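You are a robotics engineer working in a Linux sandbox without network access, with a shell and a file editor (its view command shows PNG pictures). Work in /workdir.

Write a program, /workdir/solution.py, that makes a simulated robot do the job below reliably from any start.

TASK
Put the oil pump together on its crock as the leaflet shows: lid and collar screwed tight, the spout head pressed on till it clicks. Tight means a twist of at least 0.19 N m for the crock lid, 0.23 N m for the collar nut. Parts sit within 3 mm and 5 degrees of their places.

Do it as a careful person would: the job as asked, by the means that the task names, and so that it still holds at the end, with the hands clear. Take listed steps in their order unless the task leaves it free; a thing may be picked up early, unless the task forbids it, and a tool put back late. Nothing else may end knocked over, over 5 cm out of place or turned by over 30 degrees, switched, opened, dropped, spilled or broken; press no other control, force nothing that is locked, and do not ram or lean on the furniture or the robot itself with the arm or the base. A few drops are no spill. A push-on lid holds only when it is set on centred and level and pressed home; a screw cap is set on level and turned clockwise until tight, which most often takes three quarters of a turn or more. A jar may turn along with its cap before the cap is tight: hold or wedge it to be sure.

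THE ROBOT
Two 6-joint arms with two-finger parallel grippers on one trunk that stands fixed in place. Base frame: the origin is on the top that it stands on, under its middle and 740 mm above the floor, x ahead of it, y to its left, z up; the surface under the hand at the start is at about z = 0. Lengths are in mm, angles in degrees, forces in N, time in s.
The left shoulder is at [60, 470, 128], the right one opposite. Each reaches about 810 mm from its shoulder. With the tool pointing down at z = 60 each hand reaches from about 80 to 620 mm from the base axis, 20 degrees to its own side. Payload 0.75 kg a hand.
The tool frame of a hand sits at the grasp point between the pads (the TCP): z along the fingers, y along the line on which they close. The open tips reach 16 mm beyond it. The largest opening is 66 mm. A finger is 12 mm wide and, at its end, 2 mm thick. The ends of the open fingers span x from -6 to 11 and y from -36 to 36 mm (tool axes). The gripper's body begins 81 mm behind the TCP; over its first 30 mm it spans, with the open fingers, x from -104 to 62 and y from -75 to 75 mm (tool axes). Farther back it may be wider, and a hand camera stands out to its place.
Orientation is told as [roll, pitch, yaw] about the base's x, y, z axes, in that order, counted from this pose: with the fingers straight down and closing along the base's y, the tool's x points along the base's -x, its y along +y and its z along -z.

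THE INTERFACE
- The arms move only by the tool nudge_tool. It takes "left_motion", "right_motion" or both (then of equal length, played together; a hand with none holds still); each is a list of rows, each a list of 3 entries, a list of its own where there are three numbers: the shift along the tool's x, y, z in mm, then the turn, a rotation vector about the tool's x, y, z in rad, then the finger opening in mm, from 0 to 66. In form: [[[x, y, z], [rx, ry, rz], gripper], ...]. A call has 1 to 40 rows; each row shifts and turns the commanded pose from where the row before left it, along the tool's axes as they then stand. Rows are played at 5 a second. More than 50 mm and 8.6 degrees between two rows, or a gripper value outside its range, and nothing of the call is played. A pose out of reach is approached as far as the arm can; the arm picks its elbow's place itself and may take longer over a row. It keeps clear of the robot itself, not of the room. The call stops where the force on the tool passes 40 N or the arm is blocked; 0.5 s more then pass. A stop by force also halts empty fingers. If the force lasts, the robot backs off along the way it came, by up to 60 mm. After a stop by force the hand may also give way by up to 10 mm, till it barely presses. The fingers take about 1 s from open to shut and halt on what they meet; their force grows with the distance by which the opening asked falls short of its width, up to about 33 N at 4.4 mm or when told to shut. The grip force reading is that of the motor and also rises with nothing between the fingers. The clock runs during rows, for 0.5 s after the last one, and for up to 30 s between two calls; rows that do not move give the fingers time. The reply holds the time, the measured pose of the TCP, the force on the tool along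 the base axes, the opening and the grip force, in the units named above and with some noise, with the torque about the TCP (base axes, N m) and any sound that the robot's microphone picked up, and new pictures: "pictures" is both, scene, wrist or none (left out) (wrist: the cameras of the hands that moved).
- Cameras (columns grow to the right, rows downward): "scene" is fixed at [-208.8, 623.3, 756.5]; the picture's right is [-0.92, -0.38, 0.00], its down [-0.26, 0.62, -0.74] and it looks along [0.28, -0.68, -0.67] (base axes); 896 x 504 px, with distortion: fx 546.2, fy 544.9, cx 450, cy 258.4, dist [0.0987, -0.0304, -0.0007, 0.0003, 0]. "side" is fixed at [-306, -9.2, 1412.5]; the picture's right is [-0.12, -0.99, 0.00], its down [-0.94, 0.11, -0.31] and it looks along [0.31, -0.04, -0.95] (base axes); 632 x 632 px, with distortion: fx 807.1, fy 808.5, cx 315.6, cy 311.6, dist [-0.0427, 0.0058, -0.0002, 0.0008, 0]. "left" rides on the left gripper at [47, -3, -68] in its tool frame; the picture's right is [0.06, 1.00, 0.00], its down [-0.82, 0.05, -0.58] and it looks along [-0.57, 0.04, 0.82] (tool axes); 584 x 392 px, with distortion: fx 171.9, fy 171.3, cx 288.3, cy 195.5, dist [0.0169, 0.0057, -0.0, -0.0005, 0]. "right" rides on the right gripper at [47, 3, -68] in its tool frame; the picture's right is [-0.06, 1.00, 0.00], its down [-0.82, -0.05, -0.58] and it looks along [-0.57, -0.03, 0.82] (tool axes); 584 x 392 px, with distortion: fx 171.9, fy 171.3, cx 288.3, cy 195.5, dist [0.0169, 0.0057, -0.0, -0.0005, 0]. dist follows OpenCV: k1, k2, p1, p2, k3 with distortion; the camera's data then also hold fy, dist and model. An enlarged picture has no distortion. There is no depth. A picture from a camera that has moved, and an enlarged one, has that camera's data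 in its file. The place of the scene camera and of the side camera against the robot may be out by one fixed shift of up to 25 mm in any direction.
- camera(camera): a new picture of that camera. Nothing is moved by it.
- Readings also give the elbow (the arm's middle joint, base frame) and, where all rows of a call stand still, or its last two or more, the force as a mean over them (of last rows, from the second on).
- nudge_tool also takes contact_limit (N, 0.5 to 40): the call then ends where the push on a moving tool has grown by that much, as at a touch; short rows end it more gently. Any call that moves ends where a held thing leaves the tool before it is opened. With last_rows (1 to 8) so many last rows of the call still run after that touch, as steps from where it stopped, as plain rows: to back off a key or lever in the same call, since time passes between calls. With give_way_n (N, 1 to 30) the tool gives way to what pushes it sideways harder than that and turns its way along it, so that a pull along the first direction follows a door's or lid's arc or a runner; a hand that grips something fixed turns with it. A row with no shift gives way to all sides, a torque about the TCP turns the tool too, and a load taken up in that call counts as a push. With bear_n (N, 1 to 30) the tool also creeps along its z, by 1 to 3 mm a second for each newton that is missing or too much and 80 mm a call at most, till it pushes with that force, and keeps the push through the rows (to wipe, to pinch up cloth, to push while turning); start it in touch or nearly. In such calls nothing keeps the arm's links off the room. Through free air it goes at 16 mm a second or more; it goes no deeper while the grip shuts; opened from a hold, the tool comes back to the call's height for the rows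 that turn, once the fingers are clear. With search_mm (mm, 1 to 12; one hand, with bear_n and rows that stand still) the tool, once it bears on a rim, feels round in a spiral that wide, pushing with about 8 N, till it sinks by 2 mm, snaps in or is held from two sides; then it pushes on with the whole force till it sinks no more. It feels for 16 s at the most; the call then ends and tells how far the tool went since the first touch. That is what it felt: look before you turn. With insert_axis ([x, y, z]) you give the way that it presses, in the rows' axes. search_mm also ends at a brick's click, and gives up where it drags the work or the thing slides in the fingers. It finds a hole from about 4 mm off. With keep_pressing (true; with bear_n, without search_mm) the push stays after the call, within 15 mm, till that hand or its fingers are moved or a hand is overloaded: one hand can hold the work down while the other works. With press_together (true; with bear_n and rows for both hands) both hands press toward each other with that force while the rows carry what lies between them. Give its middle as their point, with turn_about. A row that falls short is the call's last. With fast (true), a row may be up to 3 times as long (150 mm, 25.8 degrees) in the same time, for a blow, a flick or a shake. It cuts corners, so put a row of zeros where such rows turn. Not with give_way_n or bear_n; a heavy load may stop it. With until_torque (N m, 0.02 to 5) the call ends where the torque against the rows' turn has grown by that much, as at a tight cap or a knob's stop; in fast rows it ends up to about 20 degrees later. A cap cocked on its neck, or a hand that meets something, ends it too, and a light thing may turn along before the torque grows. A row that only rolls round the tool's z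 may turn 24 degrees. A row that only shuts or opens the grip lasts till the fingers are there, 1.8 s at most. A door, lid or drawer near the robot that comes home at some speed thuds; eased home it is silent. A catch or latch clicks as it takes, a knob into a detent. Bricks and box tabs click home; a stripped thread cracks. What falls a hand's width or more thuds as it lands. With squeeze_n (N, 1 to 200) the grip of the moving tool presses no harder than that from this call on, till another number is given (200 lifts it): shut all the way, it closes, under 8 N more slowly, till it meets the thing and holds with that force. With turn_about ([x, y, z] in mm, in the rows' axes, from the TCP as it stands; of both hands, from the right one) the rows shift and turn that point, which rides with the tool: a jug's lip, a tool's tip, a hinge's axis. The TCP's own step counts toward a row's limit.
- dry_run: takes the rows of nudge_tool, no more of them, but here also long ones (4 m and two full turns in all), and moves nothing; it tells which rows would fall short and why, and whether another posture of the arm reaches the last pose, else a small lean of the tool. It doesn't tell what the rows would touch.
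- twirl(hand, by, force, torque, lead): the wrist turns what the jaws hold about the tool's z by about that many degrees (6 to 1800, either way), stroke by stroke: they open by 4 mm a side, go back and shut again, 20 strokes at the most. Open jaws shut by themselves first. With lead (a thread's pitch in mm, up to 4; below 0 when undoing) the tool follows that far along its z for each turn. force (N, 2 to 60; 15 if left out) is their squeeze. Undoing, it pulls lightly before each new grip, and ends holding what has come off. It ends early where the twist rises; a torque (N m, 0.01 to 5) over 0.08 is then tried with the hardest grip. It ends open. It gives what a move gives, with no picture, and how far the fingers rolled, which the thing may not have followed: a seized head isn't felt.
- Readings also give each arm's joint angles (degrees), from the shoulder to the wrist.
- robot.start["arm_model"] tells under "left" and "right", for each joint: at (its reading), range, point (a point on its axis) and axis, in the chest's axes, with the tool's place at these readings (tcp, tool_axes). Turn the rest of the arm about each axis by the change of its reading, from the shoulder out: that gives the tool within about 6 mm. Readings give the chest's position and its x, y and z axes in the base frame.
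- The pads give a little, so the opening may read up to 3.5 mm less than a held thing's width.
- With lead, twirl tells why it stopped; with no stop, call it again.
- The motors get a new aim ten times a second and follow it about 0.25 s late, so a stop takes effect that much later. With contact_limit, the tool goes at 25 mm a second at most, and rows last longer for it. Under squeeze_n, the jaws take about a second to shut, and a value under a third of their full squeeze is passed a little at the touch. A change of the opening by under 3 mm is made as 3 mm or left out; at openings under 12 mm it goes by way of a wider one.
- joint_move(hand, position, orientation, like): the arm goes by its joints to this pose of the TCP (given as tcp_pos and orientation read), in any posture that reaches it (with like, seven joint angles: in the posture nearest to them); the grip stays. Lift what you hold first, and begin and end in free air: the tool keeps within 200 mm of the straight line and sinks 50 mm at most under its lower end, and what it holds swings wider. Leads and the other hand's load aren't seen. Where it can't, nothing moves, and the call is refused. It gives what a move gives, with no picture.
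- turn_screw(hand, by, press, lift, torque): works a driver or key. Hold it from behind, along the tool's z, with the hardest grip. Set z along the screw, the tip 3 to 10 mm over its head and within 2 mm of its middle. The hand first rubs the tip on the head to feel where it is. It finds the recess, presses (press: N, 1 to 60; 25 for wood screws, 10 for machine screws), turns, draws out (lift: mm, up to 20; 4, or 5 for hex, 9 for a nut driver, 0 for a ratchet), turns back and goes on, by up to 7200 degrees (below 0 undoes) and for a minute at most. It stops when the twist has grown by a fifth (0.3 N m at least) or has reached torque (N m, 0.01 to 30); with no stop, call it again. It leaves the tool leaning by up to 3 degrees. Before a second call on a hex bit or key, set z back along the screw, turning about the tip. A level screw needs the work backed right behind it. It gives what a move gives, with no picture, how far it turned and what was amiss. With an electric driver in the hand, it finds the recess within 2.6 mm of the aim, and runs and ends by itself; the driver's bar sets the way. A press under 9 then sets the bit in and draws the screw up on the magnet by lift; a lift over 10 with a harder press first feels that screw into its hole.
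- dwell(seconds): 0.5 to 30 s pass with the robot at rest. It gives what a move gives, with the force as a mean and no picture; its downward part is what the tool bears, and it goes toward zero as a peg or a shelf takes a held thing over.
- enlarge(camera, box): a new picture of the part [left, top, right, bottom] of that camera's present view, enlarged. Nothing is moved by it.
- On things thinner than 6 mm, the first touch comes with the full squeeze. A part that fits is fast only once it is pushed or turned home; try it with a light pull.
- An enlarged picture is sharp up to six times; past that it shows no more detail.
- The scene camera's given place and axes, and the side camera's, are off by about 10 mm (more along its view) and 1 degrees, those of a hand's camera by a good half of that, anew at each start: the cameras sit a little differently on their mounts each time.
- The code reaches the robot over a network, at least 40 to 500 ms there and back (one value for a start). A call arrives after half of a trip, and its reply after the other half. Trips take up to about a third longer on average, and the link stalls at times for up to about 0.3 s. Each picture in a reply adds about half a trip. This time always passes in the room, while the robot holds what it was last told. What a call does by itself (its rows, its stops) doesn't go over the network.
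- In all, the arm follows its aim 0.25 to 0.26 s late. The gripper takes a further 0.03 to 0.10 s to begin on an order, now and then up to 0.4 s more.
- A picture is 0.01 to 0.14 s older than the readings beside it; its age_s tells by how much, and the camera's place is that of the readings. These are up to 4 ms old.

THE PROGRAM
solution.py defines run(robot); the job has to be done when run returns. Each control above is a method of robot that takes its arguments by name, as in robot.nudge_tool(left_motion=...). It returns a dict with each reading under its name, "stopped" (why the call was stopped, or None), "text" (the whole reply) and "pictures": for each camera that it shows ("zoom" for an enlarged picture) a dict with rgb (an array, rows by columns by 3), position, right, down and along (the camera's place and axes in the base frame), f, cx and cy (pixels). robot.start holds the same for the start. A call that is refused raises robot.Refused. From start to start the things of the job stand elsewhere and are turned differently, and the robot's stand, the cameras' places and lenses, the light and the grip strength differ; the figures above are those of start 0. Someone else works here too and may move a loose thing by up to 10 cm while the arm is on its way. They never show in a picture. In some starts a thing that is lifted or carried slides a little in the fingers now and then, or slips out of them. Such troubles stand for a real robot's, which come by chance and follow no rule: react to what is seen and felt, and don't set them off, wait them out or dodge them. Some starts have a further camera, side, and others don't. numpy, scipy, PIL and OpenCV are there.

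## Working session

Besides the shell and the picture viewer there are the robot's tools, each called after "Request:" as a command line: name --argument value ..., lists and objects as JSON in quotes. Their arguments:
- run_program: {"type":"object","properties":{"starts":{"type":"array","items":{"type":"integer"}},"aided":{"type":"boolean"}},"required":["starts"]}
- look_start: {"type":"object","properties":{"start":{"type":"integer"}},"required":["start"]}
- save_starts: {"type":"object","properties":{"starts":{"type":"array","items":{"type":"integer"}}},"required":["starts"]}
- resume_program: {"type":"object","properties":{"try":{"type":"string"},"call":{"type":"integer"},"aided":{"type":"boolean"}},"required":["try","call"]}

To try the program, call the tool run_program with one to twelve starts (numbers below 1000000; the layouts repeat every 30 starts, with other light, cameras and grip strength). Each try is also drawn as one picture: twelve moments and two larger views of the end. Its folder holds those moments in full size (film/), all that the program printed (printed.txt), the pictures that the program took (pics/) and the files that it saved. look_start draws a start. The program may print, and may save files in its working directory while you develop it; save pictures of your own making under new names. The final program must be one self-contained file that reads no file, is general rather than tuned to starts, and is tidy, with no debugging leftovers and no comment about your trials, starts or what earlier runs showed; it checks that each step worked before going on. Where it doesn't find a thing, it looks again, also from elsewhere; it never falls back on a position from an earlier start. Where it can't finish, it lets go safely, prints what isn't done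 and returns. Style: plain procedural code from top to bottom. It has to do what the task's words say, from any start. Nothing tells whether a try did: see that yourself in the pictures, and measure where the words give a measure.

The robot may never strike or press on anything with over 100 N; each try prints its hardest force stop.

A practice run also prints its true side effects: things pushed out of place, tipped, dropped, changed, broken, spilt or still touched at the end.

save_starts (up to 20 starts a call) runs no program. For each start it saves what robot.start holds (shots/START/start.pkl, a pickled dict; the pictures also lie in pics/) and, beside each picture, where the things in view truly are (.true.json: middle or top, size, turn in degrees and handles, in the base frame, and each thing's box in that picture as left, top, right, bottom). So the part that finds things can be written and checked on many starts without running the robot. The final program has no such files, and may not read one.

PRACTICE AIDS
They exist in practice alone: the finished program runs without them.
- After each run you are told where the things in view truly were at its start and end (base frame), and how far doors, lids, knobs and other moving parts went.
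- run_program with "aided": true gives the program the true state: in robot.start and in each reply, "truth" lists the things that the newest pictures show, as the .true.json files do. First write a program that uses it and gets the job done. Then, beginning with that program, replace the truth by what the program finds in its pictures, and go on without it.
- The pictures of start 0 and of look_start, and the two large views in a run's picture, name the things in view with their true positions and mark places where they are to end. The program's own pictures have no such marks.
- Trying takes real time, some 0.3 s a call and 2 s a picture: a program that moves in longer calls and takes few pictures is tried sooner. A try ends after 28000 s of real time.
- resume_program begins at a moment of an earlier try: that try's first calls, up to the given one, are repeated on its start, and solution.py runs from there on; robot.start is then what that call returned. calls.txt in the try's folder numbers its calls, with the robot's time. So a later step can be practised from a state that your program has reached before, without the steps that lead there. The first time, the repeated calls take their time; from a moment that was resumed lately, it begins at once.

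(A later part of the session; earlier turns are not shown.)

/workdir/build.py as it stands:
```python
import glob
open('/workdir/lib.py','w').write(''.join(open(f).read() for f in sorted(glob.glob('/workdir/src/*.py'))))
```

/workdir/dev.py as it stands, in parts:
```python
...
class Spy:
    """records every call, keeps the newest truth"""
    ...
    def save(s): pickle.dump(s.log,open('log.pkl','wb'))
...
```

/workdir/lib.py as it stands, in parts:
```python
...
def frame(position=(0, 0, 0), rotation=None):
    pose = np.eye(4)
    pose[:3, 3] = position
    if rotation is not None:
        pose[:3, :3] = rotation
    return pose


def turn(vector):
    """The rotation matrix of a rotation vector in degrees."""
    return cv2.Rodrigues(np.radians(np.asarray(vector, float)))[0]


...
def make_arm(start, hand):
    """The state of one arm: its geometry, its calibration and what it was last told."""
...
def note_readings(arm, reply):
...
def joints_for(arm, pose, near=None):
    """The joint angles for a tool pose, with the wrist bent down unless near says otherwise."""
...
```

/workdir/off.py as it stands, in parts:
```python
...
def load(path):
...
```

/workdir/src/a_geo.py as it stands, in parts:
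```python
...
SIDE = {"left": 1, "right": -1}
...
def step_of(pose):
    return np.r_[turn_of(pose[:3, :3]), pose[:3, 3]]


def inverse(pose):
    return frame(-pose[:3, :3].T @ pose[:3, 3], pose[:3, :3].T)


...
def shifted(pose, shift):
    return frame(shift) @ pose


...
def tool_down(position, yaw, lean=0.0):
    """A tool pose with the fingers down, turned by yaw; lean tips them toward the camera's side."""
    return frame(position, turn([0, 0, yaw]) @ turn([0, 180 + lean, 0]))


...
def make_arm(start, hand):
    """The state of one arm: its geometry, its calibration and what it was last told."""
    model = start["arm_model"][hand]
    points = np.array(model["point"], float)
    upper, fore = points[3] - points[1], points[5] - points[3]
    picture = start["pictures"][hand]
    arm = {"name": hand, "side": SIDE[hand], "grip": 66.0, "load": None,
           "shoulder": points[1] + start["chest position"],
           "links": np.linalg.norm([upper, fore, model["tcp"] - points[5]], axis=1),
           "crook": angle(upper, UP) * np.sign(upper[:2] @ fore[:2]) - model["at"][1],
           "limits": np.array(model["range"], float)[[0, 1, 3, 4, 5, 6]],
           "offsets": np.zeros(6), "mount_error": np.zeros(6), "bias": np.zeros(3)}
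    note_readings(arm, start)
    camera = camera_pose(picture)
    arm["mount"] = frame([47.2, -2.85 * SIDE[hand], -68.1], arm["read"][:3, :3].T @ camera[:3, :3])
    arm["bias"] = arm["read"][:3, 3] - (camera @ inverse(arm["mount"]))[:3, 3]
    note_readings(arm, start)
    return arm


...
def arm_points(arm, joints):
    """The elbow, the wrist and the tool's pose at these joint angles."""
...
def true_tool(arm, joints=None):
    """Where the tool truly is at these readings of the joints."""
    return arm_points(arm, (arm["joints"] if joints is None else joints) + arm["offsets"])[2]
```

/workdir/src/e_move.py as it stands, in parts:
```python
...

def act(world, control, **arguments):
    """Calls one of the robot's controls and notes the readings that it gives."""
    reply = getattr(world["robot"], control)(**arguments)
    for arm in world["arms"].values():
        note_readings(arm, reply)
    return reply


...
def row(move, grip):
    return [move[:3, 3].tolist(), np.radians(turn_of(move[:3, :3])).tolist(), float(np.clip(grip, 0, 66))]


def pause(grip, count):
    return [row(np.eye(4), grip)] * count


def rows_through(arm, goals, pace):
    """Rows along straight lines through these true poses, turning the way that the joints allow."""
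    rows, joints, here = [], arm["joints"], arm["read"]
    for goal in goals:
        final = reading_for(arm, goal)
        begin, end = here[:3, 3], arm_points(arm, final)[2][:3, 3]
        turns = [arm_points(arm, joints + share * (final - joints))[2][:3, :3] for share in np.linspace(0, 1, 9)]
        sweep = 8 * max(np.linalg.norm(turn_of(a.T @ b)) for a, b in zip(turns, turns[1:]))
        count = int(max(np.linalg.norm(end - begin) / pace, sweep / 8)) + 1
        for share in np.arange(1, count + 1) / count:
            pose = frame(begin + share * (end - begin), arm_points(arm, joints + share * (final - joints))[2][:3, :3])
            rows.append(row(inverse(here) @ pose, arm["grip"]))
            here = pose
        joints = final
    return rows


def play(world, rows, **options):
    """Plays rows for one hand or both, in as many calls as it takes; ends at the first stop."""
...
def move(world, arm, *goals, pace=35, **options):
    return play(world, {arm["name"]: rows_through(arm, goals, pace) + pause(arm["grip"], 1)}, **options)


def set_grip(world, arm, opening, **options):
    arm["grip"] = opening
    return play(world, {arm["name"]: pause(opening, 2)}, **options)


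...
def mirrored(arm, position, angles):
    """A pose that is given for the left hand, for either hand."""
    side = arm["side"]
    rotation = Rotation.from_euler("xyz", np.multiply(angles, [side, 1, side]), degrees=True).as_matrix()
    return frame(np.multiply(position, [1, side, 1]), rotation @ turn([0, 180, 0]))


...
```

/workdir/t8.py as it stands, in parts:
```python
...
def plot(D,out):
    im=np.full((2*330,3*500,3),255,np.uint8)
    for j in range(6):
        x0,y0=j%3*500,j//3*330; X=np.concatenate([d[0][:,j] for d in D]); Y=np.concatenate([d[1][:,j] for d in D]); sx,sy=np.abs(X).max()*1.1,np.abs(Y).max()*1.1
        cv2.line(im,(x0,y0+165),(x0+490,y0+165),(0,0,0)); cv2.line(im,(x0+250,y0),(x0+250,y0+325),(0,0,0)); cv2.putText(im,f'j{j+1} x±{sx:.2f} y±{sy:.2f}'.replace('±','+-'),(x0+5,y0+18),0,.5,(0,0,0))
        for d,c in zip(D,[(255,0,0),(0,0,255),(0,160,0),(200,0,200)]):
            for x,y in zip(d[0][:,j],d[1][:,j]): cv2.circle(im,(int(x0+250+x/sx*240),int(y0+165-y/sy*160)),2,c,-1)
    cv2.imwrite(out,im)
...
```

Request:
run_program --starts '[1,4]'

```text
start 1: the program ran to its end; ended at 228 s after 221 calls; force stops 0; side effects: none; picture: runs/007_start1/film.png
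truly, at the start (base frame, mm): pump barrel middle [170.0, -296.0, 68.0], turned -62.0 degrees; valve ball middle [283.0, -202.0, 17.0], turned 152.0 degrees; pump spring middle [157.0, -171.0, 34.0], turned 83.0 degrees; piston rod middle [117.0, -290.0, 56.0], turned -90.0 degrees; crock lid middle [227.0, 220.0, 31.0], turned -90.0 degrees; collar nut middle [131.0, 85.0, 11.0], turned -100.0 degrees; spout head middle [6.0, 307.0, 17.0], turned -67.0 degrees; oil pump leaflet middle [435.0, -29.0, 133.0], turned -97.0 degrees; stoneware crock middle [187.0, -20.0, 54.0], turned -90.0 degrees; blue drying board middle [167.0, 220.0, 4.0], turned -90.0 degrees; green drying board middle [167.0, -250.0, 15.0], turned -90.0 degrees
truly, at the end (base frame, mm): pump barrel middle [170.0, -296.0, 68.0], turned -62.0 degrees; valve ball middle [283.0, -202.0, 17.0], turned 152.0 degrees; pump spring middle [157.0, -171.0, 34.0], turned 83.0 degrees; piston rod middle [117.0, -290.0, 56.0], turned -90.0 degrees; crock lid middle [227.0, 220.0, 31.0], turned -90.0 degrees; collar nut middle [131.0, 85.0, 11.0], turned -100.0 degrees; spout head middle [6.0, 307.0, 17.0], turned -67.0 degrees; green drying board middle [167.0, -250.0, 15.0], turned -90.0 degrees; blue drying board middle [167.0, 220.0, 4.0], turned -90.0 degrees; stoneware crock middle [187.0, -20.0, 54.0], turned -90.0 degrees; oil pump leaflet middle [435.0, -29.0, 133.0], turned -97.0 degrees; napkin middle [362.0, -571.0, 16.0], its own corners [[402.0, -603.0, 1.0], [350.0, -662.0, 16.0], [258.0, -541.0, 1.0], [460.0, -445.0, 1.0]], 34% lying open
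86  0.27 -0.09  0.19  0.13]
j 4 [(1.5, 1.3), (1.75, 1.6), (2.0, 1.6), (1.75, 1.61), (1.5, 1.61), (1.25, 1.61), (1.0, 1.61), (0.75, 1.01), (0.5, 1.01), (0.25, 0.51), (0.0, 0.51), (-0.25, 0.11), (0.0, 0.11), (0.25, 0.31), (0.5, 0.31), (0.75, 0.61), (1.0, 0.81), (1.25, 1.11), (1.5, 1.41), (1.75, 1.61)] [-0.06 -0.28 -0.26  0.21 -0.16 -0.05]
j 5 [(1.2, 0.77), (1.4, 0.79), (1.6, 1.12), (1.4, 1.22), (1.2, 1.26), (1.0, 1.21), (0.8, 0.73), (0.6, 0.75), (0.4, 0.83), (0.2, 0.34), (0.0, 0.34), (-0.2, -0.54), (0.0, -0.22), (0.2, -0.14), (0.4, 0.07), (0.6, 0.09), (0.8, 0.51), (1.0, 0.62), (1.2, 0.6), (1.4, 0.84)] [-0.   -0.14  0.12 -0.1   0.02  0.09]
zero [-0.01 -0.01  0.03  0.   -0.02 -0.01] [2.6 6.2 2.6] [2.62, 7.0, 2.63]
zero [ 0.   -0.04  0.07 -0.   -0.03  0.  ] [2.3 6.1 2.7] [2.55, 6.58, 2.43]
zero [-0.   -0.13  0.12 -0.01 -0.08 -0.  ] [3. 6. 1.] [2.12, 6.24, 0.76]
zero [ 0.01 -0.16  0.13 -0.01 -0.07  0.01] [2.1 5.  0. ] [1.99, 5.46, 0.55]
j 1 [(0.9, 0.22), (1.05, 0.4), (1.2, 0.45), (1.05, 0.46), (0.9, 0.55), (0.75, 0.55), (0.6, 0.5), (0.45, 0.37), (0.3, 0.28), (0.15, 0.16), (-0.0, -0.43), (-0.15, -0.49), (-0.0, -0.5), (0.15, -0.4), (0.3, -0.23), (0.45, 0.16), (0.6, 0.24), (0.75, 0.64), (0.9, 0.74), (1.05, 0.8)] [ 0.36 -0.18 -0.34  0.21  0.6   0.31]
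j 2 [(1.8, 1.23), (2.1, 1.64), (2.4, 1.73), (2.1, 1.73), (1.8, 1.84), (1.5, 1.77), (1.2, 1.69), (0.9, 1.39), (0.6, 0.75), (0.3, 0.43), (-0.0, 0.18), (-0.3, 0.18), (-0.0, 0.1), (0.3, 0.08), (0.6, 0.19), (0.9, 0.32), (1.2, 0.92), (1.5, 0.96), (1.8, 1.52), (2.1, 1.55)] [-0.71  0.24 -0.13  0.03  0.19 -0.42]
j 3 [(1.5, 0.85), (1.75, 1.35), (2.0, 1.84), (1.75, 1.85), (1.5, 1.82), (1.25, 1.58), (1.0, 1.15), (0.75, 1.15), (0.5, 0.89), (0.25, 0.43), (0.0, 0.43), (-0.25, 0.14), (0.0, 0.12), (0.25, 0.11), (0.5, 0.23), (0.75, 0.54), (1.0, 0.85), (1.25, 0.94), (1.5, 1.29), (1.75, 1.33)] [-0.33 -0.35  0.25  0.19 -0.11 -0.38]
j 4 [(1.5, 1.23), (1.75, 1.33), (2.0, 1.94), (1.75, 1.94), (1.5, 1.33), (1.25, 1.33), (1.0, 1.32), (0.75, 0.81), (0.5, 0.81), (0.25, 0.29), (0.0, 0.29), (-0.25, -0.22), (0.0, -0.22), (0.25, -0.12), (0.5, 0.18), (0.75, 0.49), (1.0, 0.69), (1.25, 1.01), (1.5, 1.21), (1.75, 1.41)] [ 0.45 -0.08 -0.12  0.18 -0.02  0.51]
j 5 [(1.2, 1.0), (1.4, 1.01), (1.6, 1.11), (1.4, 1.09), (1.2, 1.09), (1.0, 1.16), (0.8, 1.15), (0.6, 1.17), (0.4, 0.65), (0.2, 0.64), (0.0, 0.57), (-0.2, 0.28), (0.0, 0.28), (0.2, 0.28), (0.4, 0.28), (0.6, 0.28), (0.8, 0.35), (1.0, 0.78), (1.2, 0.85), (1.4, 1.15)] [-0.23 -0.07 -0.03 -0.39  0.34 -0.04]

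start 4: the program ran to its end; ended at 225 s after 221 calls; force stops 0; side effects: none; picture: runs/007_start4/film.png
truly, at the start (base frame, mm): pump barrel middle [221.0, -374.0, 60.0], turned -91.0 degrees; valve ball middle [156.0, -167.0, 17.0], turned 74.0 degrees; pump spring middle [13.0, -139.0, 12.0], turned -99.0 degrees; piston rod middle [105.0, -264.0, 56.0], turned -93.0 degrees; crock lid middle [242.0, 137.0, 31.0], turned 15.0 degrees; collar nut middle [112.0, 138.0, 19.0], turned 173.0 degrees; spout head middle [153.0, 302.0, 25.0], turned 80.0 degrees; oil pump leaflet middle [443.0, -5.0, 133.0], turned -95.0 degrees; stoneware crock middle [187.0, -20.0, 54.0], turned -90.0 degrees; green drying board middle [157.0, -227.0, 15.0], turned -93.0 degrees; blue drying board middle [171.0, 229.0, 4.0], turned -93.0 degrees
truly, at the end (base frame, mm): pump barrel middle [221.0, -374.0, 60.0], turned -91.0 degrees; valve ball middle [156.0, -167.0, 17.0], turned 74.0 degrees; pump spring middle [13.0, -139.0, 12.0], turned -99.0 degrees; piston rod middle [105.0, -264.0, 56.0], turned -93.0 degrees; crock lid middle [242.0, 137.0, 31.0], turned 15.0 degrees; collar nut middle [112.0, 138.0, 19.0], turned 173.0 degrees; spout head middle [153.0, 302.0, 25.0], turned 80.0 degrees; green drying board middle [157.0, -227.0, 15.0], turned -93.0 degrees; blue drying board middle [171.0, 229.0, 4.0], turned -93.0 degrees; stoneware crock middle [187.0, -20.0, 54.0], turned -90.0 degrees; napkin middle [362.0, -571.0, 16.0], its own corners [[402.0, -603.0, 1.0], [350.0, -662.0, 16.0], [258.0, -541.0, 1.0], [460.0, -445.0, 1.0]], 34% lying open; oil pump leaflet middle [443.0, -5.0, 133.0], turned -95.0 degrees
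4  0.7   0.1  -0.57 -0.34]
j 4 [(1.5, 1.31), (1.75, 1.31), (2.0, 2.01), (1.75, 2.01), (1.5, 1.81), (1.25, 1.42), (1.0, 1.42), (0.75, 0.82), (0.5, 0.82), (0.25, 0.22), (0.0, 0.22), (-0.25, 0.22), (0.0, 0.22), (0.25, 0.22), (0.5, 0.42), (0.75, 0.42), (1.0, 0.82), (1.25, 1.02), (1.5, 1.32), (1.75, 1.52)] [ 0.07 -0.08 -0.88  0.22  0.06  0.38]
j 5 [(1.2, 1.34), (1.4, 1.59), (1.6, 1.61), (1.4, 1.63), (1.2, 1.63), (1.0, 1.41), (0.8, 1.45), (0.6, 1.22), (0.4, 1.04), (0.2, 0.9), (0.0, 0.45), (-0.2, 0.45), (0.0, 0.47), (0.2, 0.47), (0.4, 0.44), (0.6, 0.57), (0.8, 0.87), (1.0, 0.99), (1.2, 0.94), (1.4, 1.1)] [ 0.02 -0.04 -0.24 -0.21  0.68 -0.09]
zero [-0.11 -0.02  0.03  0.1  -0.02 -0.13] [3.1 6.7 3.2] [2.79, 7.29, 3.14]
zero [-0.09 -0.04  0.07  0.1  -0.04 -0.12] [2.6 6.3 2.3] [2.19, 6.85, 2.94]
zero [-0.1  -0.01  0.08  0.11  0.02 -0.13] [2.1 5.9 1.7] [2.12, 6.14, 2.34]
zero [-0.24 -0.04  0.13  0.11  0.01 -0.27] [0.7 4.9 2.2] [1.88, 5.64, 1.75]
j 1 [(0.9, 0.31), (1.05, 0.45), (1.2, 0.6), (1.05, 0.62), (0.9, 0.6), (0.75, 0.5), (0.6, 0.07), (0.45, 0.05), (0.3, -0.08), (0.15, -0.24), (-0.0, -0.73), (-0.15, -0.73), (-0.0, -0.73), (0.15, -0.64), (0.3, -0.57), (0.45, -0.57), (0.6, 0.01), (0.75, 0.1), (0.9, 0.1), (1.05, 0.08)] [-0.8  -0.73  0.09  0.1   0.43 -0.82]
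j 2 [(1.8, 1.36), (2.1, 1.79), (2.4, 2.2), (2.1, 2.23), (1.8, 2.22), (1.5, 1.83), (1.2, 1.78), (0.9, 1.16), (0.6, 1.03), (0.3, 0.47), (-0.0, 0.18), (-0.3, 0.16), (-0.0, 0.09), (0.3, 0.09), (0.6, 0.08), (0.9, 0.42), (1.2, 0.69), (1.5, 0.9), (1.8, 1.16), (2.1, 1.91)] [-0.01  0.13  0.04  0.01  0.03  0.39]
j 3 [(1.5, 1.17), (1.75, 1.39), (2.0, 1.65), (1.75, 1.65), (1.5, 1.62), (1.25, 1.57), (1.0, 1.3), (0.75, 1.1), (0.5, 0.76), (0.25, 0.74), (0.0, 0.43), (-0.25, 0.07), (0.0, 0.03), (0.25, 0.01), (0.5, 0.04), (0.75, 0.56), (1.0, 0.59), (1.25, 0.88), (1.5, 1.31), (1.75, 1.36)] [ 0.15 -0.15  0.51 -0.07  0.04  0.07]
j 4 [(1.5, 1.53), (1.75, 1.52), (2.0, 2.04), (1.75, 2.04), (1.5, 1.83), (1.25, 1.52), (1.0, 1.31), (0.75, 1.11), (0.5, 0.9), (0.25, 0.79), (0.0, 0.38), (-0.25, 0.18), (0.0, 0.16), (0.25, 0.27), (0.5, 0.26), (0.75, 0.88), (1.0, 0.88), (1.25, 1.09), (1.5, 1.7), (1.75, 1.7)] [-0.13  0.01 -0.55  0.48  0.1  -0.23]
j 5 [(1.2, 0.99), (1.4, 0.98), (1.6, 1.08), (1.4, 1.09), (1.2, 1.09), (1.0, 0.8), (0.8, 0.83), (0.6, 0.51), (0.4, 0.29), (0.2, 0.04), (0.0, 0.02), (-0.2, -0.07), (0.0, -0.05), (0.2, -0.05), (0.4, -0.05), (0.6, 0.63), (0.8, 0.65), (1.0, 0.75), (1.2, 0.94), (1.4, 0.94)] [ 0.34 -0.09  0.04 -0.59  0.4   0.17]
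```

```bash
cd /workdir && cat > t9.py <<'E'
from dev import *
log=pickle.load(open(f'runs/007_start1/log.pkl','rb')); h='right'
a=make_arm(log[0][2],h); cmd=a['read'].copy(); i=0
for n,k,r in log[1:]:
    for sh,rv,g in k[h+'_motion']: cmd=cmd@frame(sh,turn(np.degrees(rv)))
    q=a['joints']; note_readings(a,r); i+=1
    if 112<=i<=138 or 180<=i<=200: print(i,(joints_for(a,cmd)-a['joints']),a['joints']-q,a['force'],r[h+'_torque'],r[h+'_joint angles'][:1],r['clock'])
print(log[150][2]['text'])
E
python t9.py
```

```text
112 [-0.72  0.06 -0.67  0.59  1.   -0.55] [ -9.62 -49.04  64.03   0.35 -16.28   5.22] [2.6 7.1 3.3] [-0.37, 0.05, 0.03] [64.9] 117.8
113 [-0.71  0.07 -0.7   0.59  1.01 -0.54] [-0.01 -0.01  0.03  0.   -0.02 -0.01] [2.6 6.2 2.6] [-0.32, 0.02, 0.02] [64.9] 118.6
114 [-0.72  0.1  -0.74  0.59  1.03 -0.56] [ 0.01 -0.02  0.04 -0.   -0.01  0.01] [2.3 6.1 2.7] [-0.37, 0.05, 0.03] [64.9] 120.0
115 [-0.71  0.19 -0.79  0.6   1.08 -0.55] [-0.   -0.1   0.05 -0.01 -0.05 -0.  ] [3. 6. 1.] [-0.13, -0.05, -0.01] [64.8] 122.0
116 [-0.73  0.22 -0.81  0.6   1.07 -0.57] [ 0.01 -0.03  0.02 -0.    0.01  0.01] [2.1 5.  0. ] [-0.09, -0.07, 0.03] [64.8] 124.5
117 [-0.06  0.24 -0.79  0.4   1.04 -0.45] [ 0.22 -0.03 -0.02  0.21  0.03 -0.12] [ 2.3  4.7 -1.5] [0.14, -0.19, 0.01] [65.1] 125.5
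118 [-0.08  0.3  -0.83  0.4   1.02 -0.53] [ 0.17 -0.06  0.04 -0.    0.02  0.07] [ 2.   3.1 -4.5] [0.26, -0.24, 0.01] [65.2] 126.5
119 [ 0.01  0.32 -0.83  0.3   1.   -0.25] [ 0.05 -0.02 -0.01  0.11  0.02 -0.28] [ 1.   2.  -2.7] [0.02, -0.15, 0.01] [65.2] 127.5
120 [-0.14  0.3  -0.8   0.3   0.99 -0.26] [ 0.01  0.01 -0.03 -0.    0.02  0.01] [ 1.8  2.7 -2. ] [0.02, -0.12, -0.02] [65.2] 128.5
121 [-0.38  0.34 -0.69  0.3   0.84 -0.45] [ 0.09 -0.04 -0.11 -0.    0.15  0.19] [ 0.9 -1.2 -4.7] [0.37, -0.06, -0.01] [65.4] 129.7
122 [-0.54  0.43 -0.71  0.31  0.88 -0.46] [ 0.01 -0.08  0.02 -0.01 -0.04  0.01] [ 1.2  1.4 -3. ] [0.26, 0.02, -0.05] [65.4] 130.7
123 [-0.63  0.41 -0.71  0.38  0.59 -0.62] [-0.05  0.02  0.   -0.08  0.28  0.17] [-1.  -2.3 -4.3] [0.35, -0.08, 0.03] [65.3] 131.7
124 [-0.65  0.35 -0.64  0.37  0.49 -0.59] [-0.13  0.06 -0.07  0.01  0.1  -0.03] [-2.2 -1.6 -4.3] [0.37, -0.07, -0.02] [65.2] 132.7
125 [-0.71  0.31 -0.56  0.37  0.45 -0.6 ] [-0.09  0.04 -0.09 -0.    0.05  0.01] [-1.8 -2.5 -4.2] [0.36, -0.07, -0.02] [65.0] 133.6
126 [-0.74  0.32 -0.54  0.37  0.42 -0.58] [-0.12 -0.01 -0.01  0.    0.02 -0.02] [-1.7 -1.9 -4.2] [0.31, -0.07, -0.05] [64.9] 134.6
127 [-0.29  0.31 -0.5   0.17  0.4  -0.44] [-0.6   0.01 -0.04  0.21  0.02 -0.14] [0.2 1.8 0.2] [-0.26, -0.03, -0.03] [64.4] 135.6
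128 [-0.39  0.39 -0.54  0.17  0.46 -0.38] [-0.05 -0.08  0.04 -0.01 -0.06 -0.05] [-0.5  0.5 -3.8] [0.24, 0.01, -0.06] [64.3] 136.6
129 [-0.23  0.36 -0.5   0.18  0.45 -0.37] [-0.01  0.02 -0.04  0.    0.01 -0.01] [ 0.   0.3 -1.5] [-0.01, 0.19, -0.07] [64.3] 137.6
130 [-0.18  0.36 -0.48  0.18  0.43 -0.47] [ 0.1   0.01 -0.02 -0.    0.02  0.1 ] [-0.4 -0.7  0. ] [-0.08, 0.14, 0.01] [64.4] 138.5
131 [-0.2   0.33 -0.44  0.28  0.41 -0.56] [ 0.17  0.02 -0.04 -0.1   0.02  0.09] [-0.2 -1.4 -5. ] [0.2, 0.06, -0.04] [64.5] 139.5
132 [-0.44  0.33 -0.44  0.28  0.41 -0.66] [ 0.39 -0.    0.   -0.   -0.    0.09] [ 1.1 -0.6 -2.8] [0.29, -0.03, 0.0] [65.0] 140.5
133 [-0.37  0.39 -0.46  0.29  0.48 -0.74] [ 0.08 -0.06  0.02 -0.01 -0.06  0.08] [ 0.2 -2.6 -3.6] [0.2, 0.04, 0.0] [65.1] 141.5
134 [-0.62  0.37 -0.43  0.29  0.46 -0.74] [ 0.4   0.02 -0.03 -0.    0.01  0.  ] [ 1.   0.5 -3.3] [0.24, 0.06, -0.05] [65.5] 142.4
135 [-0.57  0.36 -0.4   0.3   0.44 -0.74] [ 0.1   0.01 -0.03  0.    0.02 -0.  ] [ 1.9  1.4 -0.8] [0.01, 0.12, -0.03] [65.6] 143.4
136 [-0.49  0.41 -0.42  0.3   0.41 -0.81] [ 0.06 -0.05  0.02 -0.    0.03  0.06] [1.  1.3 1.6] [-0.29, 0.27, 0.0] [65.7] 144.4
137 [-1.09  0.4  -0.47  0.39  0.47 -0.88] [-0.44  0.02  0.04 -0.1  -0.06  0.08] [1.5 5.4 2.7] [-0.23, 0.23, 0.0] [65.1] 145.4
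138 [-0.63  0.95 -0.46  0.35  0.4  -0.83] [-0.42  1.23 -0.    0.01  0.08 -0.02] [-1.4 -2.4 -1.1] [0.25, -0.25, -0.01] [64.7] 146.3
180 [-0.03  0.56 -0.52  0.43  0.27 -0.2 ] [-0.01 -0.05 -0.07  1.23  0.12  0.13] [-0.3 -0.8 -0.5] [-0.25, -0.01, 0.04] [64.2] 187.8
181 [-0.24  0.6  -0.58  0.58  0.31 -0.39] [ 0.21 -0.04  0.07  0.1  -0.04  0.19] [1.4 1.6 0.8] [-0.25, -0.02, 0.1] [64.4] 188.8
182 [-0.15  0.56 -0.53  0.22  0.34 -0.15] [-0.1   0.04 -0.05  0.61 -0.03 -0.23] [1.5 2.9 0.6] [-0.08, 0.14, 0.0] [64.2] 190.0
183 [-0.24  0.57 -0.54 -0.03  0.34 -0.24] [ 0.09 -0.01  0.01 -0.   -0.    0.09] [ 0.6  1.5 -0.9] [0.0, 0.13, -0.04] [64.4] 191.0
184 [-0.44  0.53 -0.54  0.34  0.34 -0.69] [ 0.21  0.04 -0.   -0.62  0.    0.44] [ 2.7  2.3 -1. ] [0.11, 0.11, 0.0] [64.5] 191.9
185 [-0.32  0.53 -0.54  0.09  0.33 -0.46] [-0.12  0.   -0.    0.    0.01 -0.23] [-0.8  0.3 -1.8] [0.05, 0.09, -0.05] [64.4] 192.9
186 [ 0.08  0.59 -0.52 -0.16  0.34 -0.16] [-0.4  -0.06 -0.02 -0.   -0.02 -0.3 ] [-0.5 -0.3 -1.1] [0.07, 0.07, -0.06] [64.0] 193.9
187 [-0.07  0.58 -0.52  0.1   0.32 -0.33] [ 0.16  0.01  0.   -0.51  0.02  0.17] [ 2.3  1.7 -0.6] [0.04, 0.13, -0.06] [64.1] 194.9
188 [-0.1   0.58 -0.53 -0.15  0.31 -0.26] [ 0.02 -0.01  0.01  0.    0.   -0.08] [1.2 2.3 0. ] [0.03, 0.05, -0.05] [64.2] 195.9
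189 [-0.17  0.62 -0.53  0.12  0.34 -0.54] [ 0.07 -0.04  0.   -0.52 -0.03  0.28] [ 0.9 -1.1 -2. ] [0.06, 0.11, 0.01] [64.2] 196.8
190 [-0.17  0.62 -0.51 -0.13  0.32 -0.55] [ 0.   -0.   -0.02 -0.    0.02  0.  ] [-0.7 -1.7 -1.6] [0.02, 0.14, -0.03] [64.2] 197.8
191 [-0.45  0.56 -0.49  0.13  0.31 -0.54] [ 0.28  0.06 -0.03 -0.51  0.01 -0.01] [-0.4 -1.7 -1.6] [0.03, 0.12, -0.05] [64.6] 198.8
192 [-0.46  0.55 -0.46  0.38  0.3  -0.55] [ 0.01  0.01 -0.03 -0.    0.02  0.01] [ 0.1 -1.7 -1.2] [0.02, 0.1, -0.03] [64.6] 199.8
193 [-0.5   0.55 -0.48  0.54  0.43 -0.47] [ 0.04 -0.01  0.02  0.09 -0.13 -0.08] [1.3 2.9 2.2] [-0.37, 0.04, 0.04] [64.6] 200.8
194 [-0.49  0.58 -0.48  0.48  0.43 -0.48] [-0.01 -0.03  0.    0.31  0.    0.02] [-0.6 -2.5 -3.2] [0.26, -0.23, 0.03] [64.6] 201.7
195 [-0.46  0.58 -0.48  0.42  0.46 -0.39] [-0.03  0.01 -0.    0.31 -0.03 -0.1 ] [-1.3 -1.5 -0.3] [0.06, -0.12, 0.02] [64.5] 202.7
196 [-0.47  0.62 -0.49  0.47  0.45 -0.45] [ 0.01 -0.04  0.01  0.2   0.01  0.06] [0.3 1.3 0. ] [0.11, -0.19, 0.02] [64.5] 203.7
197 [-0.38  0.57 -0.46  0.41  0.39 -0.49] [-0.08  0.05 -0.03  0.31  0.06  0.05] [-1.1 -2.3  0.6] [0.03, -0.13, 0.0] [64.5] 204.7
198 [-0.42  0.56 -0.44  0.45  0.4  -0.49] [ 0.04  0.02 -0.03  0.2  -0.01 -0.  ] [-0.2 -1.8 -1. ] [0.03, -0.2, 0.0] [64.5] 205.6
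199 [-0.42  0.52 -0.43  0.5   0.46 -0.54] [-0.01  0.04 -0.    0.2  -0.05  0.05] [-1.3 -2.1 -1.2] [0.01, -0.12, 0.02] [64.6] 206.6
200 [-0.49  0.59 -0.47 -0.02  0.4  -0.59] [ 0.07 -0.07  0.03 -1.23  0.04  0.04] [1.3 0.  0.9] [-0.1, 0.16, 0.01] [64.6] 207.6
clock: 158.3
left_tcp_pos: [199.6, 300.2, 259.8]
left_orientation: [-0.1, -0.4, -60.0]
left_force: [-0.6, -0.3, 0.4]
left_torque: [0.0, -0.02, -0.03]
left_gripper_width: 65.9
left_grasp_force: 0.0
left_joint angles: [50.5, -26.3, 0.0, 109.4, 0.1, 96.6, -9.5]
left_elbow: [9.0, 530.9, 423.1]
right_tcp_pos: [149.6, -279.6, 159.0]
right_orientation: [0.3, -0.5, 59.9]
right_force: [2.4, 5.1, -1.6]
right_torque: [-0.05, -0.08, 0.0]
right_gripper_width: 65.9
right_grasp_force: 0.0
right_joint angles: [64.6, -27.3, 0.0, 129.4, 0.2, 77.4, 4.5]
right_elbow: [24.0, -546.2, 422.0]
right joints allow a turn about the tool's z of: [170.0, -180.0]
chest position: [-0.0, 0.1, 128.0]
chest axes: [[1.0, 0.0, 0.0], [0.0, 1.0, 0.0], [0.0, 0.0, 1.0]]
```

```bash
cd /workdir && python - <<'E'
s=open('src/e_move.py').read()
s=s.replace('''def set_grip(''','''def jog(world, arm, change, **options):
    """Turns the joints by a little; each joint's aim is first taken through its band of friction."""
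    lag = np.where(np.abs(change) > 0.04, np.sign(change) * FRICTION, 0.7 * arm["lag"])
    aim, before = change + lag - arm["lag"], arm["joints"]
    reply = play(world, {arm["name"]: [row(inverse(arm["read"]) @ arm_points(arm, before + aim)[2], arm["grip"])]
                         + pause(arm["grip"], 1)}, **options)
    moved = arm["joints"] - before
    arm["lag"] = np.where(np.abs(moved) > 0.15, np.sign(moved) * FRICTION, np.clip(lag + change - moved, -FRICTION, FRICTION))
    return reply


def miss(arm, goal, held, joints=None):
    """How far a frame that rides with the tool is from its goal: a turn and a shift, in the goal's axes."""
    return step_of(inverse(goal) @ true_tool(arm, joints) @ held)


def correction(arm, goal, held, slack):
    """The small change of the joints that best takes a frame on the tool to its goal."""
    error = miss(arm, goal, held)
    slopes = np.array([miss(arm, goal, held, arm["joints"] + 0.01 * axis) - error for axis in np.eye(6)]).T * 100
    scaled = np.vstack([slopes / slack[:, None], np.diag(RELUCTANCE)])
    return -np.linalg.lstsq(scaled, np.r_[error / slack, np.zeros(6)], rcond=None)[0]


def settle(world, arm, goal, held=np.eye(4), across=0.5, along=1.5, tries=10):
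    """Creeps up on a goal until it is met within so many mm across and along the goal's z."""
    slack = np.array([0.5, 0.5, 1.0, 0.15, 0.15, along / 2])
    for count in range(tries):
        error = miss(arm, goal, held)
        if np.hypot(*error[3:5]) < across * (1 + count / tries) and abs(error[5]) < along and np.abs(error[:3]).max() < 1.5:
            return True
        jog(world, arm, correction(arm, goal, held, slack))
    return False


def set_grip(''')
s=s.replace('''def act(world''','''FRICTION = np.array([0.18, 0.5, 0.35, 0.15, 0.3, 0.2])
RELUCTANCE = np.array([0.5, 1.0, 0.5, 0.5, 0.5, 0.1])


def act(world''')
s=s.replace('''        joints = final
    return rows''','''        arm["lag"] = np.clip(arm["lag"] + final - joints, -FRICTION, FRICTION)
        joints = final
    return rows''')
open('src/e_move.py','w').write(s)
s=open('src/a_geo.py').read()
s=s.replace('''"offsets": np.zeros(6),''','''"lag": np.zeros(6), "offsets": np.zeros(6),''')
open('src/a_geo.py','w').write(s)
E
python build.py; cat > solution.py <<'E'
import sys; sys.path.insert(0,'/workdir')
from dev import *
def run(robot):
    spy=Spy(robot); w={'robot':spy,'arms':{h:make_arm(robot.start,h) for h in SIDE},'things':{}}
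    L,R=w['arms']['left'],w['arms']['right']
    play(w,{a['name']:rows_through(a,[mirrored(a,(260,200,290),(0,0,0)),mirrored(a,(200,300,260),(0,0,-60))],35) for a in (L,R)})
    rng=np.random.default_rng(0); f=open('out.txt','w')
    held=frame([0,0,40],turn([0,180,0])); slack=np.array([0.5,0.5,1,.15,.15,.75])
    for k in range(8):
        c=np.array([187,-20,200]) if k<6 else np.array([150,-280,150])
        move(w,R,tool_down(c+[rng.normal()*30,-60,70],75)); 
        goal=tool_down(c+rng.normal(size=3)*[5,5,15],75)@held
        move(w,R,goal@inverse(held))
        out=[]
        for i in range(8):
            out.append(miss(R,goal,held)[3:].round(1).tolist()); jog(w,R,correction(R,goal,held,slack))
        print(out,miss(R,goal,held),file=f); out=[]
        for i in range(7):
            goal=shifted(goal,[0,0,-3]); jog(w,R,correction(R,goal,held,slack*[1,1,1,1,1,.5])); out.append(miss(R,goal,held)[3:].round(1).tolist())
        print('   down',out,miss(R,goal,held)[:3],file=f)
    f.close(); spy.save()
E
```

```text
(no output)
```

Request:
run_program --starts '[1,4]' --aided true

```text
start 1: the program ran to its end; ended at 148 s after 137 calls; force stops 8, the hardest at 45 N; side effects: none; picture: runs/008_start1/film.png
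truly, at the start (base frame, mm): pump barrel middle [170.0, -296.0, 68.0], turned -62.0 degrees; valve ball middle [283.0, -202.0, 17.0], turned 152.0 degrees; pump spring middle [157.0, -171.0, 34.0], turned 83.0 degrees; piston rod middle [117.0, -290.0, 56.0], turned -90.0 degrees; crock lid middle [227.0, 220.0, 31.0], turned -90.0 degrees; collar nut middle [131.0, 85.0, 11.0], turned -100.0 degrees; spout head middle [6.0, 307.0, 17.0], turned -67.0 degrees; oil pump leaflet middle [435.0, -29.0, 133.0], turned -97.0 degrees; stoneware crock middle [187.0, -20.0, 54.0], turned -90.0 degrees; blue drying board middle [167.0, 220.0, 4.0], turned -90.0 degrees; green drying board middle [167.0, -250.0, 15.0], turned -90.0 degrees
truly, at the end (base frame, mm): pump barrel middle [169.0, -294.0, 68.0], turned -62.0 degrees; valve ball middle [283.0, -202.0, 17.0], turned 152.0 degrees; pump spring middle [157.0, -171.0, 34.0], turned 82.0 degrees; piston rod middle [117.0, -290.0, 56.0], turned -90.0 degrees; crock lid middle [227.0, 220.0, 31.0], turned -90.0 degrees; collar nut middle [131.0, 85.0, 11.0], turned -100.0 degrees; spout head middle [6.0, 307.0, 17.0], turned -67.0 degrees; green drying board middle [167.0, -250.0, 15.0], turned -90.0 degrees; blue drying board middle [167.0, 220.0, 4.0], turned -90.0 degrees; stoneware crock middle [187.0, -20.0, 54.0], turned -90.0 degrees; napkin middle [362.0, -571.0, 16.0], its own corners [[402.0, -603.0, 1.0], [350.0, -662.0, 16.0], [258.0, -541.0, 1.0], [460.0, -445.0, 1.0]], 34% lying open; oil pump leaflet middle [435.0, -29.0, 133.0], turned -97.0 degrees

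start 4: the program ran to its end; ended at 144 s after 137 calls; force stops 0; side effects: none; picture: runs/008_start4/film.png
truly, at the start (base frame, mm): pump barrel middle [221.0, -374.0, 60.0], turned -91.0 degrees; valve ball middle [156.0, -167.0, 17.0], turned 74.0 degrees; pump spring middle [13.0, -139.0, 12.0], turned -99.0 degrees; piston rod middle [105.0, -264.0, 56.0], turned -93.0 degrees; crock lid middle [242.0, 137.0, 31.0], turned 15.0 degrees; collar nut middle [112.0, 138.0, 19.0], turned 173.0 degrees; spout head middle [153.0, 302.0, 25.0], turned 80.0 degrees; oil pump leaflet middle [443.0, -5.0, 133.0], turned -95.0 degrees; stoneware crock middle [187.0, -20.0, 54.0], turned -90.0 degrees; green drying board middle [157.0, -227.0, 15.0], turned -93.0 degrees; blue drying board middle [171.0, 229.0, 4.0], turned -93.0 degrees
truly, at the end (base frame, mm): pump barrel middle [221.0, -374.0, 60.0], turned -91.0 degrees; valve ball middle [156.0, -167.0, 17.0], turned 74.0 degrees; pump spring middle [13.0, -139.0, 12.0], turned -99.0 degrees; piston rod middle [105.0, -264.0, 56.0], turned -93.0 degrees; crock lid middle [242.0, 137.0, 31.0], turned 15.0 degrees; collar nut middle [112.0, 138.0, 19.0], turned 173.0 degrees; spout head middle [153.0, 302.0, 25.0], turned 80.0 degrees; green drying board middle [157.0, -227.0, 15.0], turned -93.0 degrees; blue drying board middle [171.0, 229.0, 4.0], turned -93.0 degrees; stoneware crock middle [187.0, -20.0, 54.0], turned -90.0 degrees; napkin middle [362.0, -571.0, 16.0], its own corners [[402.0, -603.0, 1.0], [350.0, -662.0, 16.0], [258.0, -541.0, 1.0], [460.0, -445.0, 1.0]], 34% lying open; oil pump leaflet middle [443.0, -5.0, 133.0], turned -95.0 degrees
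```

```bash
cd /workdir && cat runs/008_start*/out.txt | tr -d ','
```

```text
[[-0.8 -3.8 1.5] [-1.3 -0.8 -3.7] [2.7 1.1 0.9] [-2.5 1.1 -2.3] [1.4 0.6 2.1] [-0.3 -0.3 2.0] [-0.2 -0.2 -0.0] [0.8 0.4 -2.2]] [-0.    0.3   0.   -0.45 -0.05 -2.24]
   down [[0.3 -0.1 0.6] [-0.3 0.1 -1.4] [-0.4 0.1 1.7] [0.4 0.3 -1.5] [-0.4 -0.9 -0.3] [-0.1 1.0 2.3] [-0.0 -1.0 1.3]] [-0.2  0.3 -0.2]
[[-0.9 -1.2 12.3] [-0.4 2.6 0.4] [0.7 -1.1 -0.5] [-2.7 0.1 -5.0] [1.9 0.6 2.4] [-1.8 0.6 -2.4] [-0.9 0.4 3.2] [0.4 -0.5 -0.8]] [ 0.1   0.7  -0.1  -1.83  0.21 -5.07]
   down [[-0.3 -1.3 0.5] [0.4 1.1 -2.2] [0.5 0.3 0.5] [-0.6 0.4 -0.9] [0.5 -0.9 -0.8] [-0.4 -0.4 -0.7] [0.0 -0.0 -0.1]] [ 0.1  0.1 -0. ]
[[-5.4 -2.3 6.8] [2.0 1.4 -0.1] [-1.7 0.5 -2.2] [0.0 -0.8 -1.0] [0.2 -0.5 -0.6] [0.4 -0.2 -0.4] [0.2 2.0 1.0] [-1.0 0.4 1.1]] [ 0.1  -0.4  -0.1   1.07  0.13  0.91]
   down [[1.2 0.0 0.1] [-0.9 0.1 -2.1] [0.7 -0.7 1.2] [0.1 0.9 -0.6] [0.3 0.2 0.3] [-0.4 -1.3 -0.2] [-0.8 -0.0 -3.4]] [ 0.1  0.3 -0. ]
[[-5.4 2.7 7.7] [0.3 0.4 1.9] [-0.6 0.0 0.3] [-0.3 -0.1 0.7] [-0.0 -0.2 -0.5] [0.7 -0.5 -0.3] [-2.2 -0.7 0.4] [0.3 0.2 -1.2]] [ 0.1   0.    0.4   0.32  0.76 -1.69]
   down [[0.2 0.4 -0.6] [-0.6 0.1 1.1] [0.5 -1.9 0.5] [-0.2 0.8 -0.4] [-0.0 -0.5 1.5] [0.5 2.2 0.7] [-0.3 0.4 0.0]] [ 0.   0.3 -0.2]
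[[-2.6 -3.7 10.5] [0.0 1.2 -0.2] [-1.1 -0.1 -0.4] [1.3 -0.8 0.7] [-3.1 1.0 -2.0] [1.7 -0.7 1.8] [-1.6 0.1 -3.4] [0.6 0.5 2.0]] [-0.   -0.4   0.    1.76  0.29 -1.11]
   down [[-1.9 -0.1 0.3] [1.0 0.1 1.4] [1.4 0.3 -0.2] [0.2 0.1 -0.6] [-0.6 0.0 -0.0] [-0.3 -0.0 1.6] [0.3 -0.2 1.5]] [-0.   0.2  0. ]
[[-4.7 -4.4 3.1] [0.6 0.7 0.6] [-0.8 0.8 0.5] [0.3 -2.6 0.5] [0.4 1.9 0.4] [-0.3 -1.7 -2.0] [-0.9 0.7 -0.2] [1.4 -1.0 -0.1]] [-0.3   0.5  -0.4  -1.75 -0.05 -1.94]
   down [[0.0 2.3 1.2] [0.9 0.5 -0.5] [0.9 0.5 2.6] [-1.0 -0.8 -1.3] [0.4 -0.6 -1.4] [0.2 0.6 1.8] [-0.1 -0.1 -0.3]] [ 0.   0.1 -0.2]
[[1.7 -2.2 6.5] [1.3 -4.4 5.8] [2.8 -4.0 6.5] [1.5 -4.7 5.9] [2.2 -5.7 5.8] [2.3 -4.5 5.9] [2.8 -3.4 6.2] [3.3 -3.8 6.6]] [-0.8  -1.4  -0.11  2.94 -3.71  6.47]
   down [[4.2 -3.4 9.0] [6.2 -6.6 12.3] [8.2 -5.5 14.7] [9.5 -8.5 17.7] [10.7 -11.8 20.4] [13.7 -14.4 22.5] [15.3 -16.2 25.1]] [-3.47 -4.72  0.56]
[[3.8 -4.3 7.1] [-0.2 0.0 -0.3] [0.8 0.3 0.6] [-0.6 -0.3 0.6] [-0.7 0.8 -0.9] [0.0 0.1 -1.2] [-1.5 -0.2 0.4] [-0.2 -0.0 0.3]] [-0.1  -0.2   0.1   1.24  0.1   0.17]
   down [[-0.0 0.1 -0.4] [1.1 -2.1 1.8] [-0.5 2.7 -1.8] [-0.8 0.2 1.3] [-0.6 -0.0 -2.7] [0.2 0.1 0.5] [-1.5 -0.6 -1.0]] [ 0.1 -0.1  0.1]
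[[0.9 -1.1 1.8] [0.7 -0.5 -3.4] [-0.5 0.6 -0.6] [-0.3 0.4 2.2] [1.2 -1.0 0.5] [-2.1 -1.5 0.6] [2.7 0.5 2.2] [-0.4 -1.0 -0.4]] [ 0.    0.2  -0.4  -0.6   0.1  -0.75]
   down [[1.2 0.8 0.4] [0.0 -0.6 -1.9] [-0.1 0.3 0.5] [0.4 -0.4 3.1] [-0.6 0.8 -0.6] [0.1 0.2 -1.2] [0.1 -1.4 0.3]] [ 0.5  0.1 -0.4]
[[-1.6 -2.4 9.4] [0.9 3.2 1.9] [-1.7 -1.0 -3.8] [-0.7 -0.0 2.2] [1.4 0.5 -2.1] [-2.8 0.1 -0.9] [1.2 0.0 3.4] [1.5 -0.8 -2.7]] [-0.1   0.7  -0.1  -2.6  -0.86 -2.38]
   down [[1.9 -0.6 0.9] [-0.2 0.6 0.0] [-0.1 0.4 -0.2] [-0.3 -1.1 -0.9] [-0.2 0.9 1.8] [-0.0 -0.5 0.5] [0.5 0.1 -0.8]] [-0.   0.1  0. ]
[[-6.0 0.1 5.9] [1.2 -0.3 -0.1] [-1.4 -1.0 -0.1] [1.3 1.1 -1.0] [-0.5 -1.3 -0.6] [1.7 0.8 -0.4] [-1.1 -1.4 0.0] [0.8 0.6 -0.1]] [ 0.1   0.4   0.1  -1.22  0.49 -2.39]
   down [[1.1 -1.2 -0.1] [-0.1 -0.5 1.0] [-0.4 -0.6 2.2] [0.1 1.4 -1.1] [0.1 -0.2 1.5] [0.1 -0.1 0.2] [-0.3 -0.1 -1.8]] [0.  0.1 0. ]
[[-2.8 -2.7 7.9] [0.3 2.0 0.6] [-1.8 -0.7 -0.1] [4.0 -0.2 0.0] [-3.6 0.2 -3.0] [0.1 -1.0 0.1] [0.1 1.2 0.6] [-0.6 -0.9 0.5]] [-0.1  -0.1  -0.1   0.06  1.15  0.21]
   down [[0.2 -0.6 1.2] [0.4 -0.5 0.0] [0.3 0.3 0.7] [-0.4 -0.3 0.9] [0.7 -0.6 -2.5] [-0.3 0.0 0.4] [2.4 0.0 -0.7]] [ 0.  -0.5  0.2]
[[-2.0 -0.5 10.6] [0.9 0.7 2.7] [0.8 -0.3 -1.0] [-0.1 -0.5 -1.1] [0.6 0.2 -1.4] [-1.0 0.2 0.7] [-1.0 -1.1 2.1] [2.5 -1.1 1.6]] [ 0.2   0.5  -0.4  -1.74  0.8   0.19]
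   down [[1.6 -0.0 -1.8] [0.6 -0.0 1.2] [1.4 0.1 -3.7] [-2.8 0.1 -0.4] [2.7 -0.2 2.0] [1.2 1.1 -0.6] [-1.1 0.2 -0.6]] [ 0.   0.3 -0.1]
[[-4.9 -3.0 6.9] [0.5 0.7 -0.3] [-0.6 -0.8 -1.6] [1.2 -0.9 -1.3] [-1.3 0.7 -1.5] [1.1 0.1 -0.2] [-0.4 0.9 1.1] [-0.6 -1.4 -1.2]] [ 0.    0.3  -0.3  -1.61 -0.16  1.25]
   down [[2.1 0.2 2.6] [-0.1 0.6 0.5] [-0.1 0.4 -2.5] [-0.3 0.4 0.4] [0.5 -1.1 1.9] [-0.8 0.9 -1.9] [0.1 0.3 0.1]] [ 0.   0.1 -0.3]
[[-5.3 0.7 1.8] [0.9 1.1 -1.2] [-1.4 -1.8 1.5] [1.2 -0.2 -1.7] [-0.3 0.4 1.0] [2.1 -0.9 1.0] [-0.4 -0.4 0.2] [0.7 0.5 -0.4]] [ 0.2   0.    0.3   0.14 -0.39 -0.55]
   down [[-1.1 -0.8 -1.4] [0.8 1.7 2.0] [0.2 -1.2 -1.1] [0.2 0.5 1.4] [-0.9 0.1 -0.6] [0.4 0.4 -0.9] [0.4 0.3 -0.4]] [-0.  -0.2 -0.2]
[[-0.1 -0.8 7.8] [1.4 -1.7 -0.0] [-1.7 0.9 -0.5] [1.9 0.3 1.6] [-2.2 -0.3 -0.9] [0.3 -0.6 0.8] [0.3 1.2 -1.0] [-0.8 -0.3 0.6]] [ 0.1  -0.6   0.1   2.7   0.56 -0.04]
   down [[1.2 -0.9 0.6] [-1.2 0.0 -0.0] [-0.4 0.4 0.4] [-0.2 -0.4 -1.2] [-0.3 -0.5 0.8] [0.0 -0.1 -0.2] [0.6 0.5 0.5]] [-0.  -0.3 -0.1]
```

```bash
cd /workdir && cat > t9.py <<'E'
from dev import *
from t8 import plot
D=[];h='right'
for run in ('008_start1','008_start4','006_start3'):
    log=pickle.load(open(f'runs/{run}/log.pkl','rb'))
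    a=make_arm(log[0][2],h); cmd=a['read'].copy(); E=[];M=[];C=[]
    for n,k,r in log[1:]:
        if n!='nudge_tool' or h+'_motion' not in k: continue
        if r['stopped']: break
        c0=joints_for(a,cmd)
        for sh,rv,g in k[h+'_motion']: cmd=cmd@frame(sh,turn(np.degrees(rv)))
        q=a['joints']; note_readings(a,r)
        if a['joints'][1]>15 and len(k[h+'_motion'])<3: E.append(joints_for(a,cmd)-a['joints']); M.append(a['joints']-q); C.append(joints_for(a,cmd)-q)
    E,M,C=map(np.array,(E,M,C)); b=np.median(E,0); print(b); D.append((np.clip(C-b,-2,2),np.clip(M,-2,2)))
plot(D,'v/a.png')
E
python t9.py
```

```text
[-0.2  -0.79  0.33  0.46 -0.29 -0.14]
[-0.1  -0.33  0.43  0.46 -0.29 -0.09]
[-0.14 -0.33  0.6   0.53 -0.56 -0.13]
```

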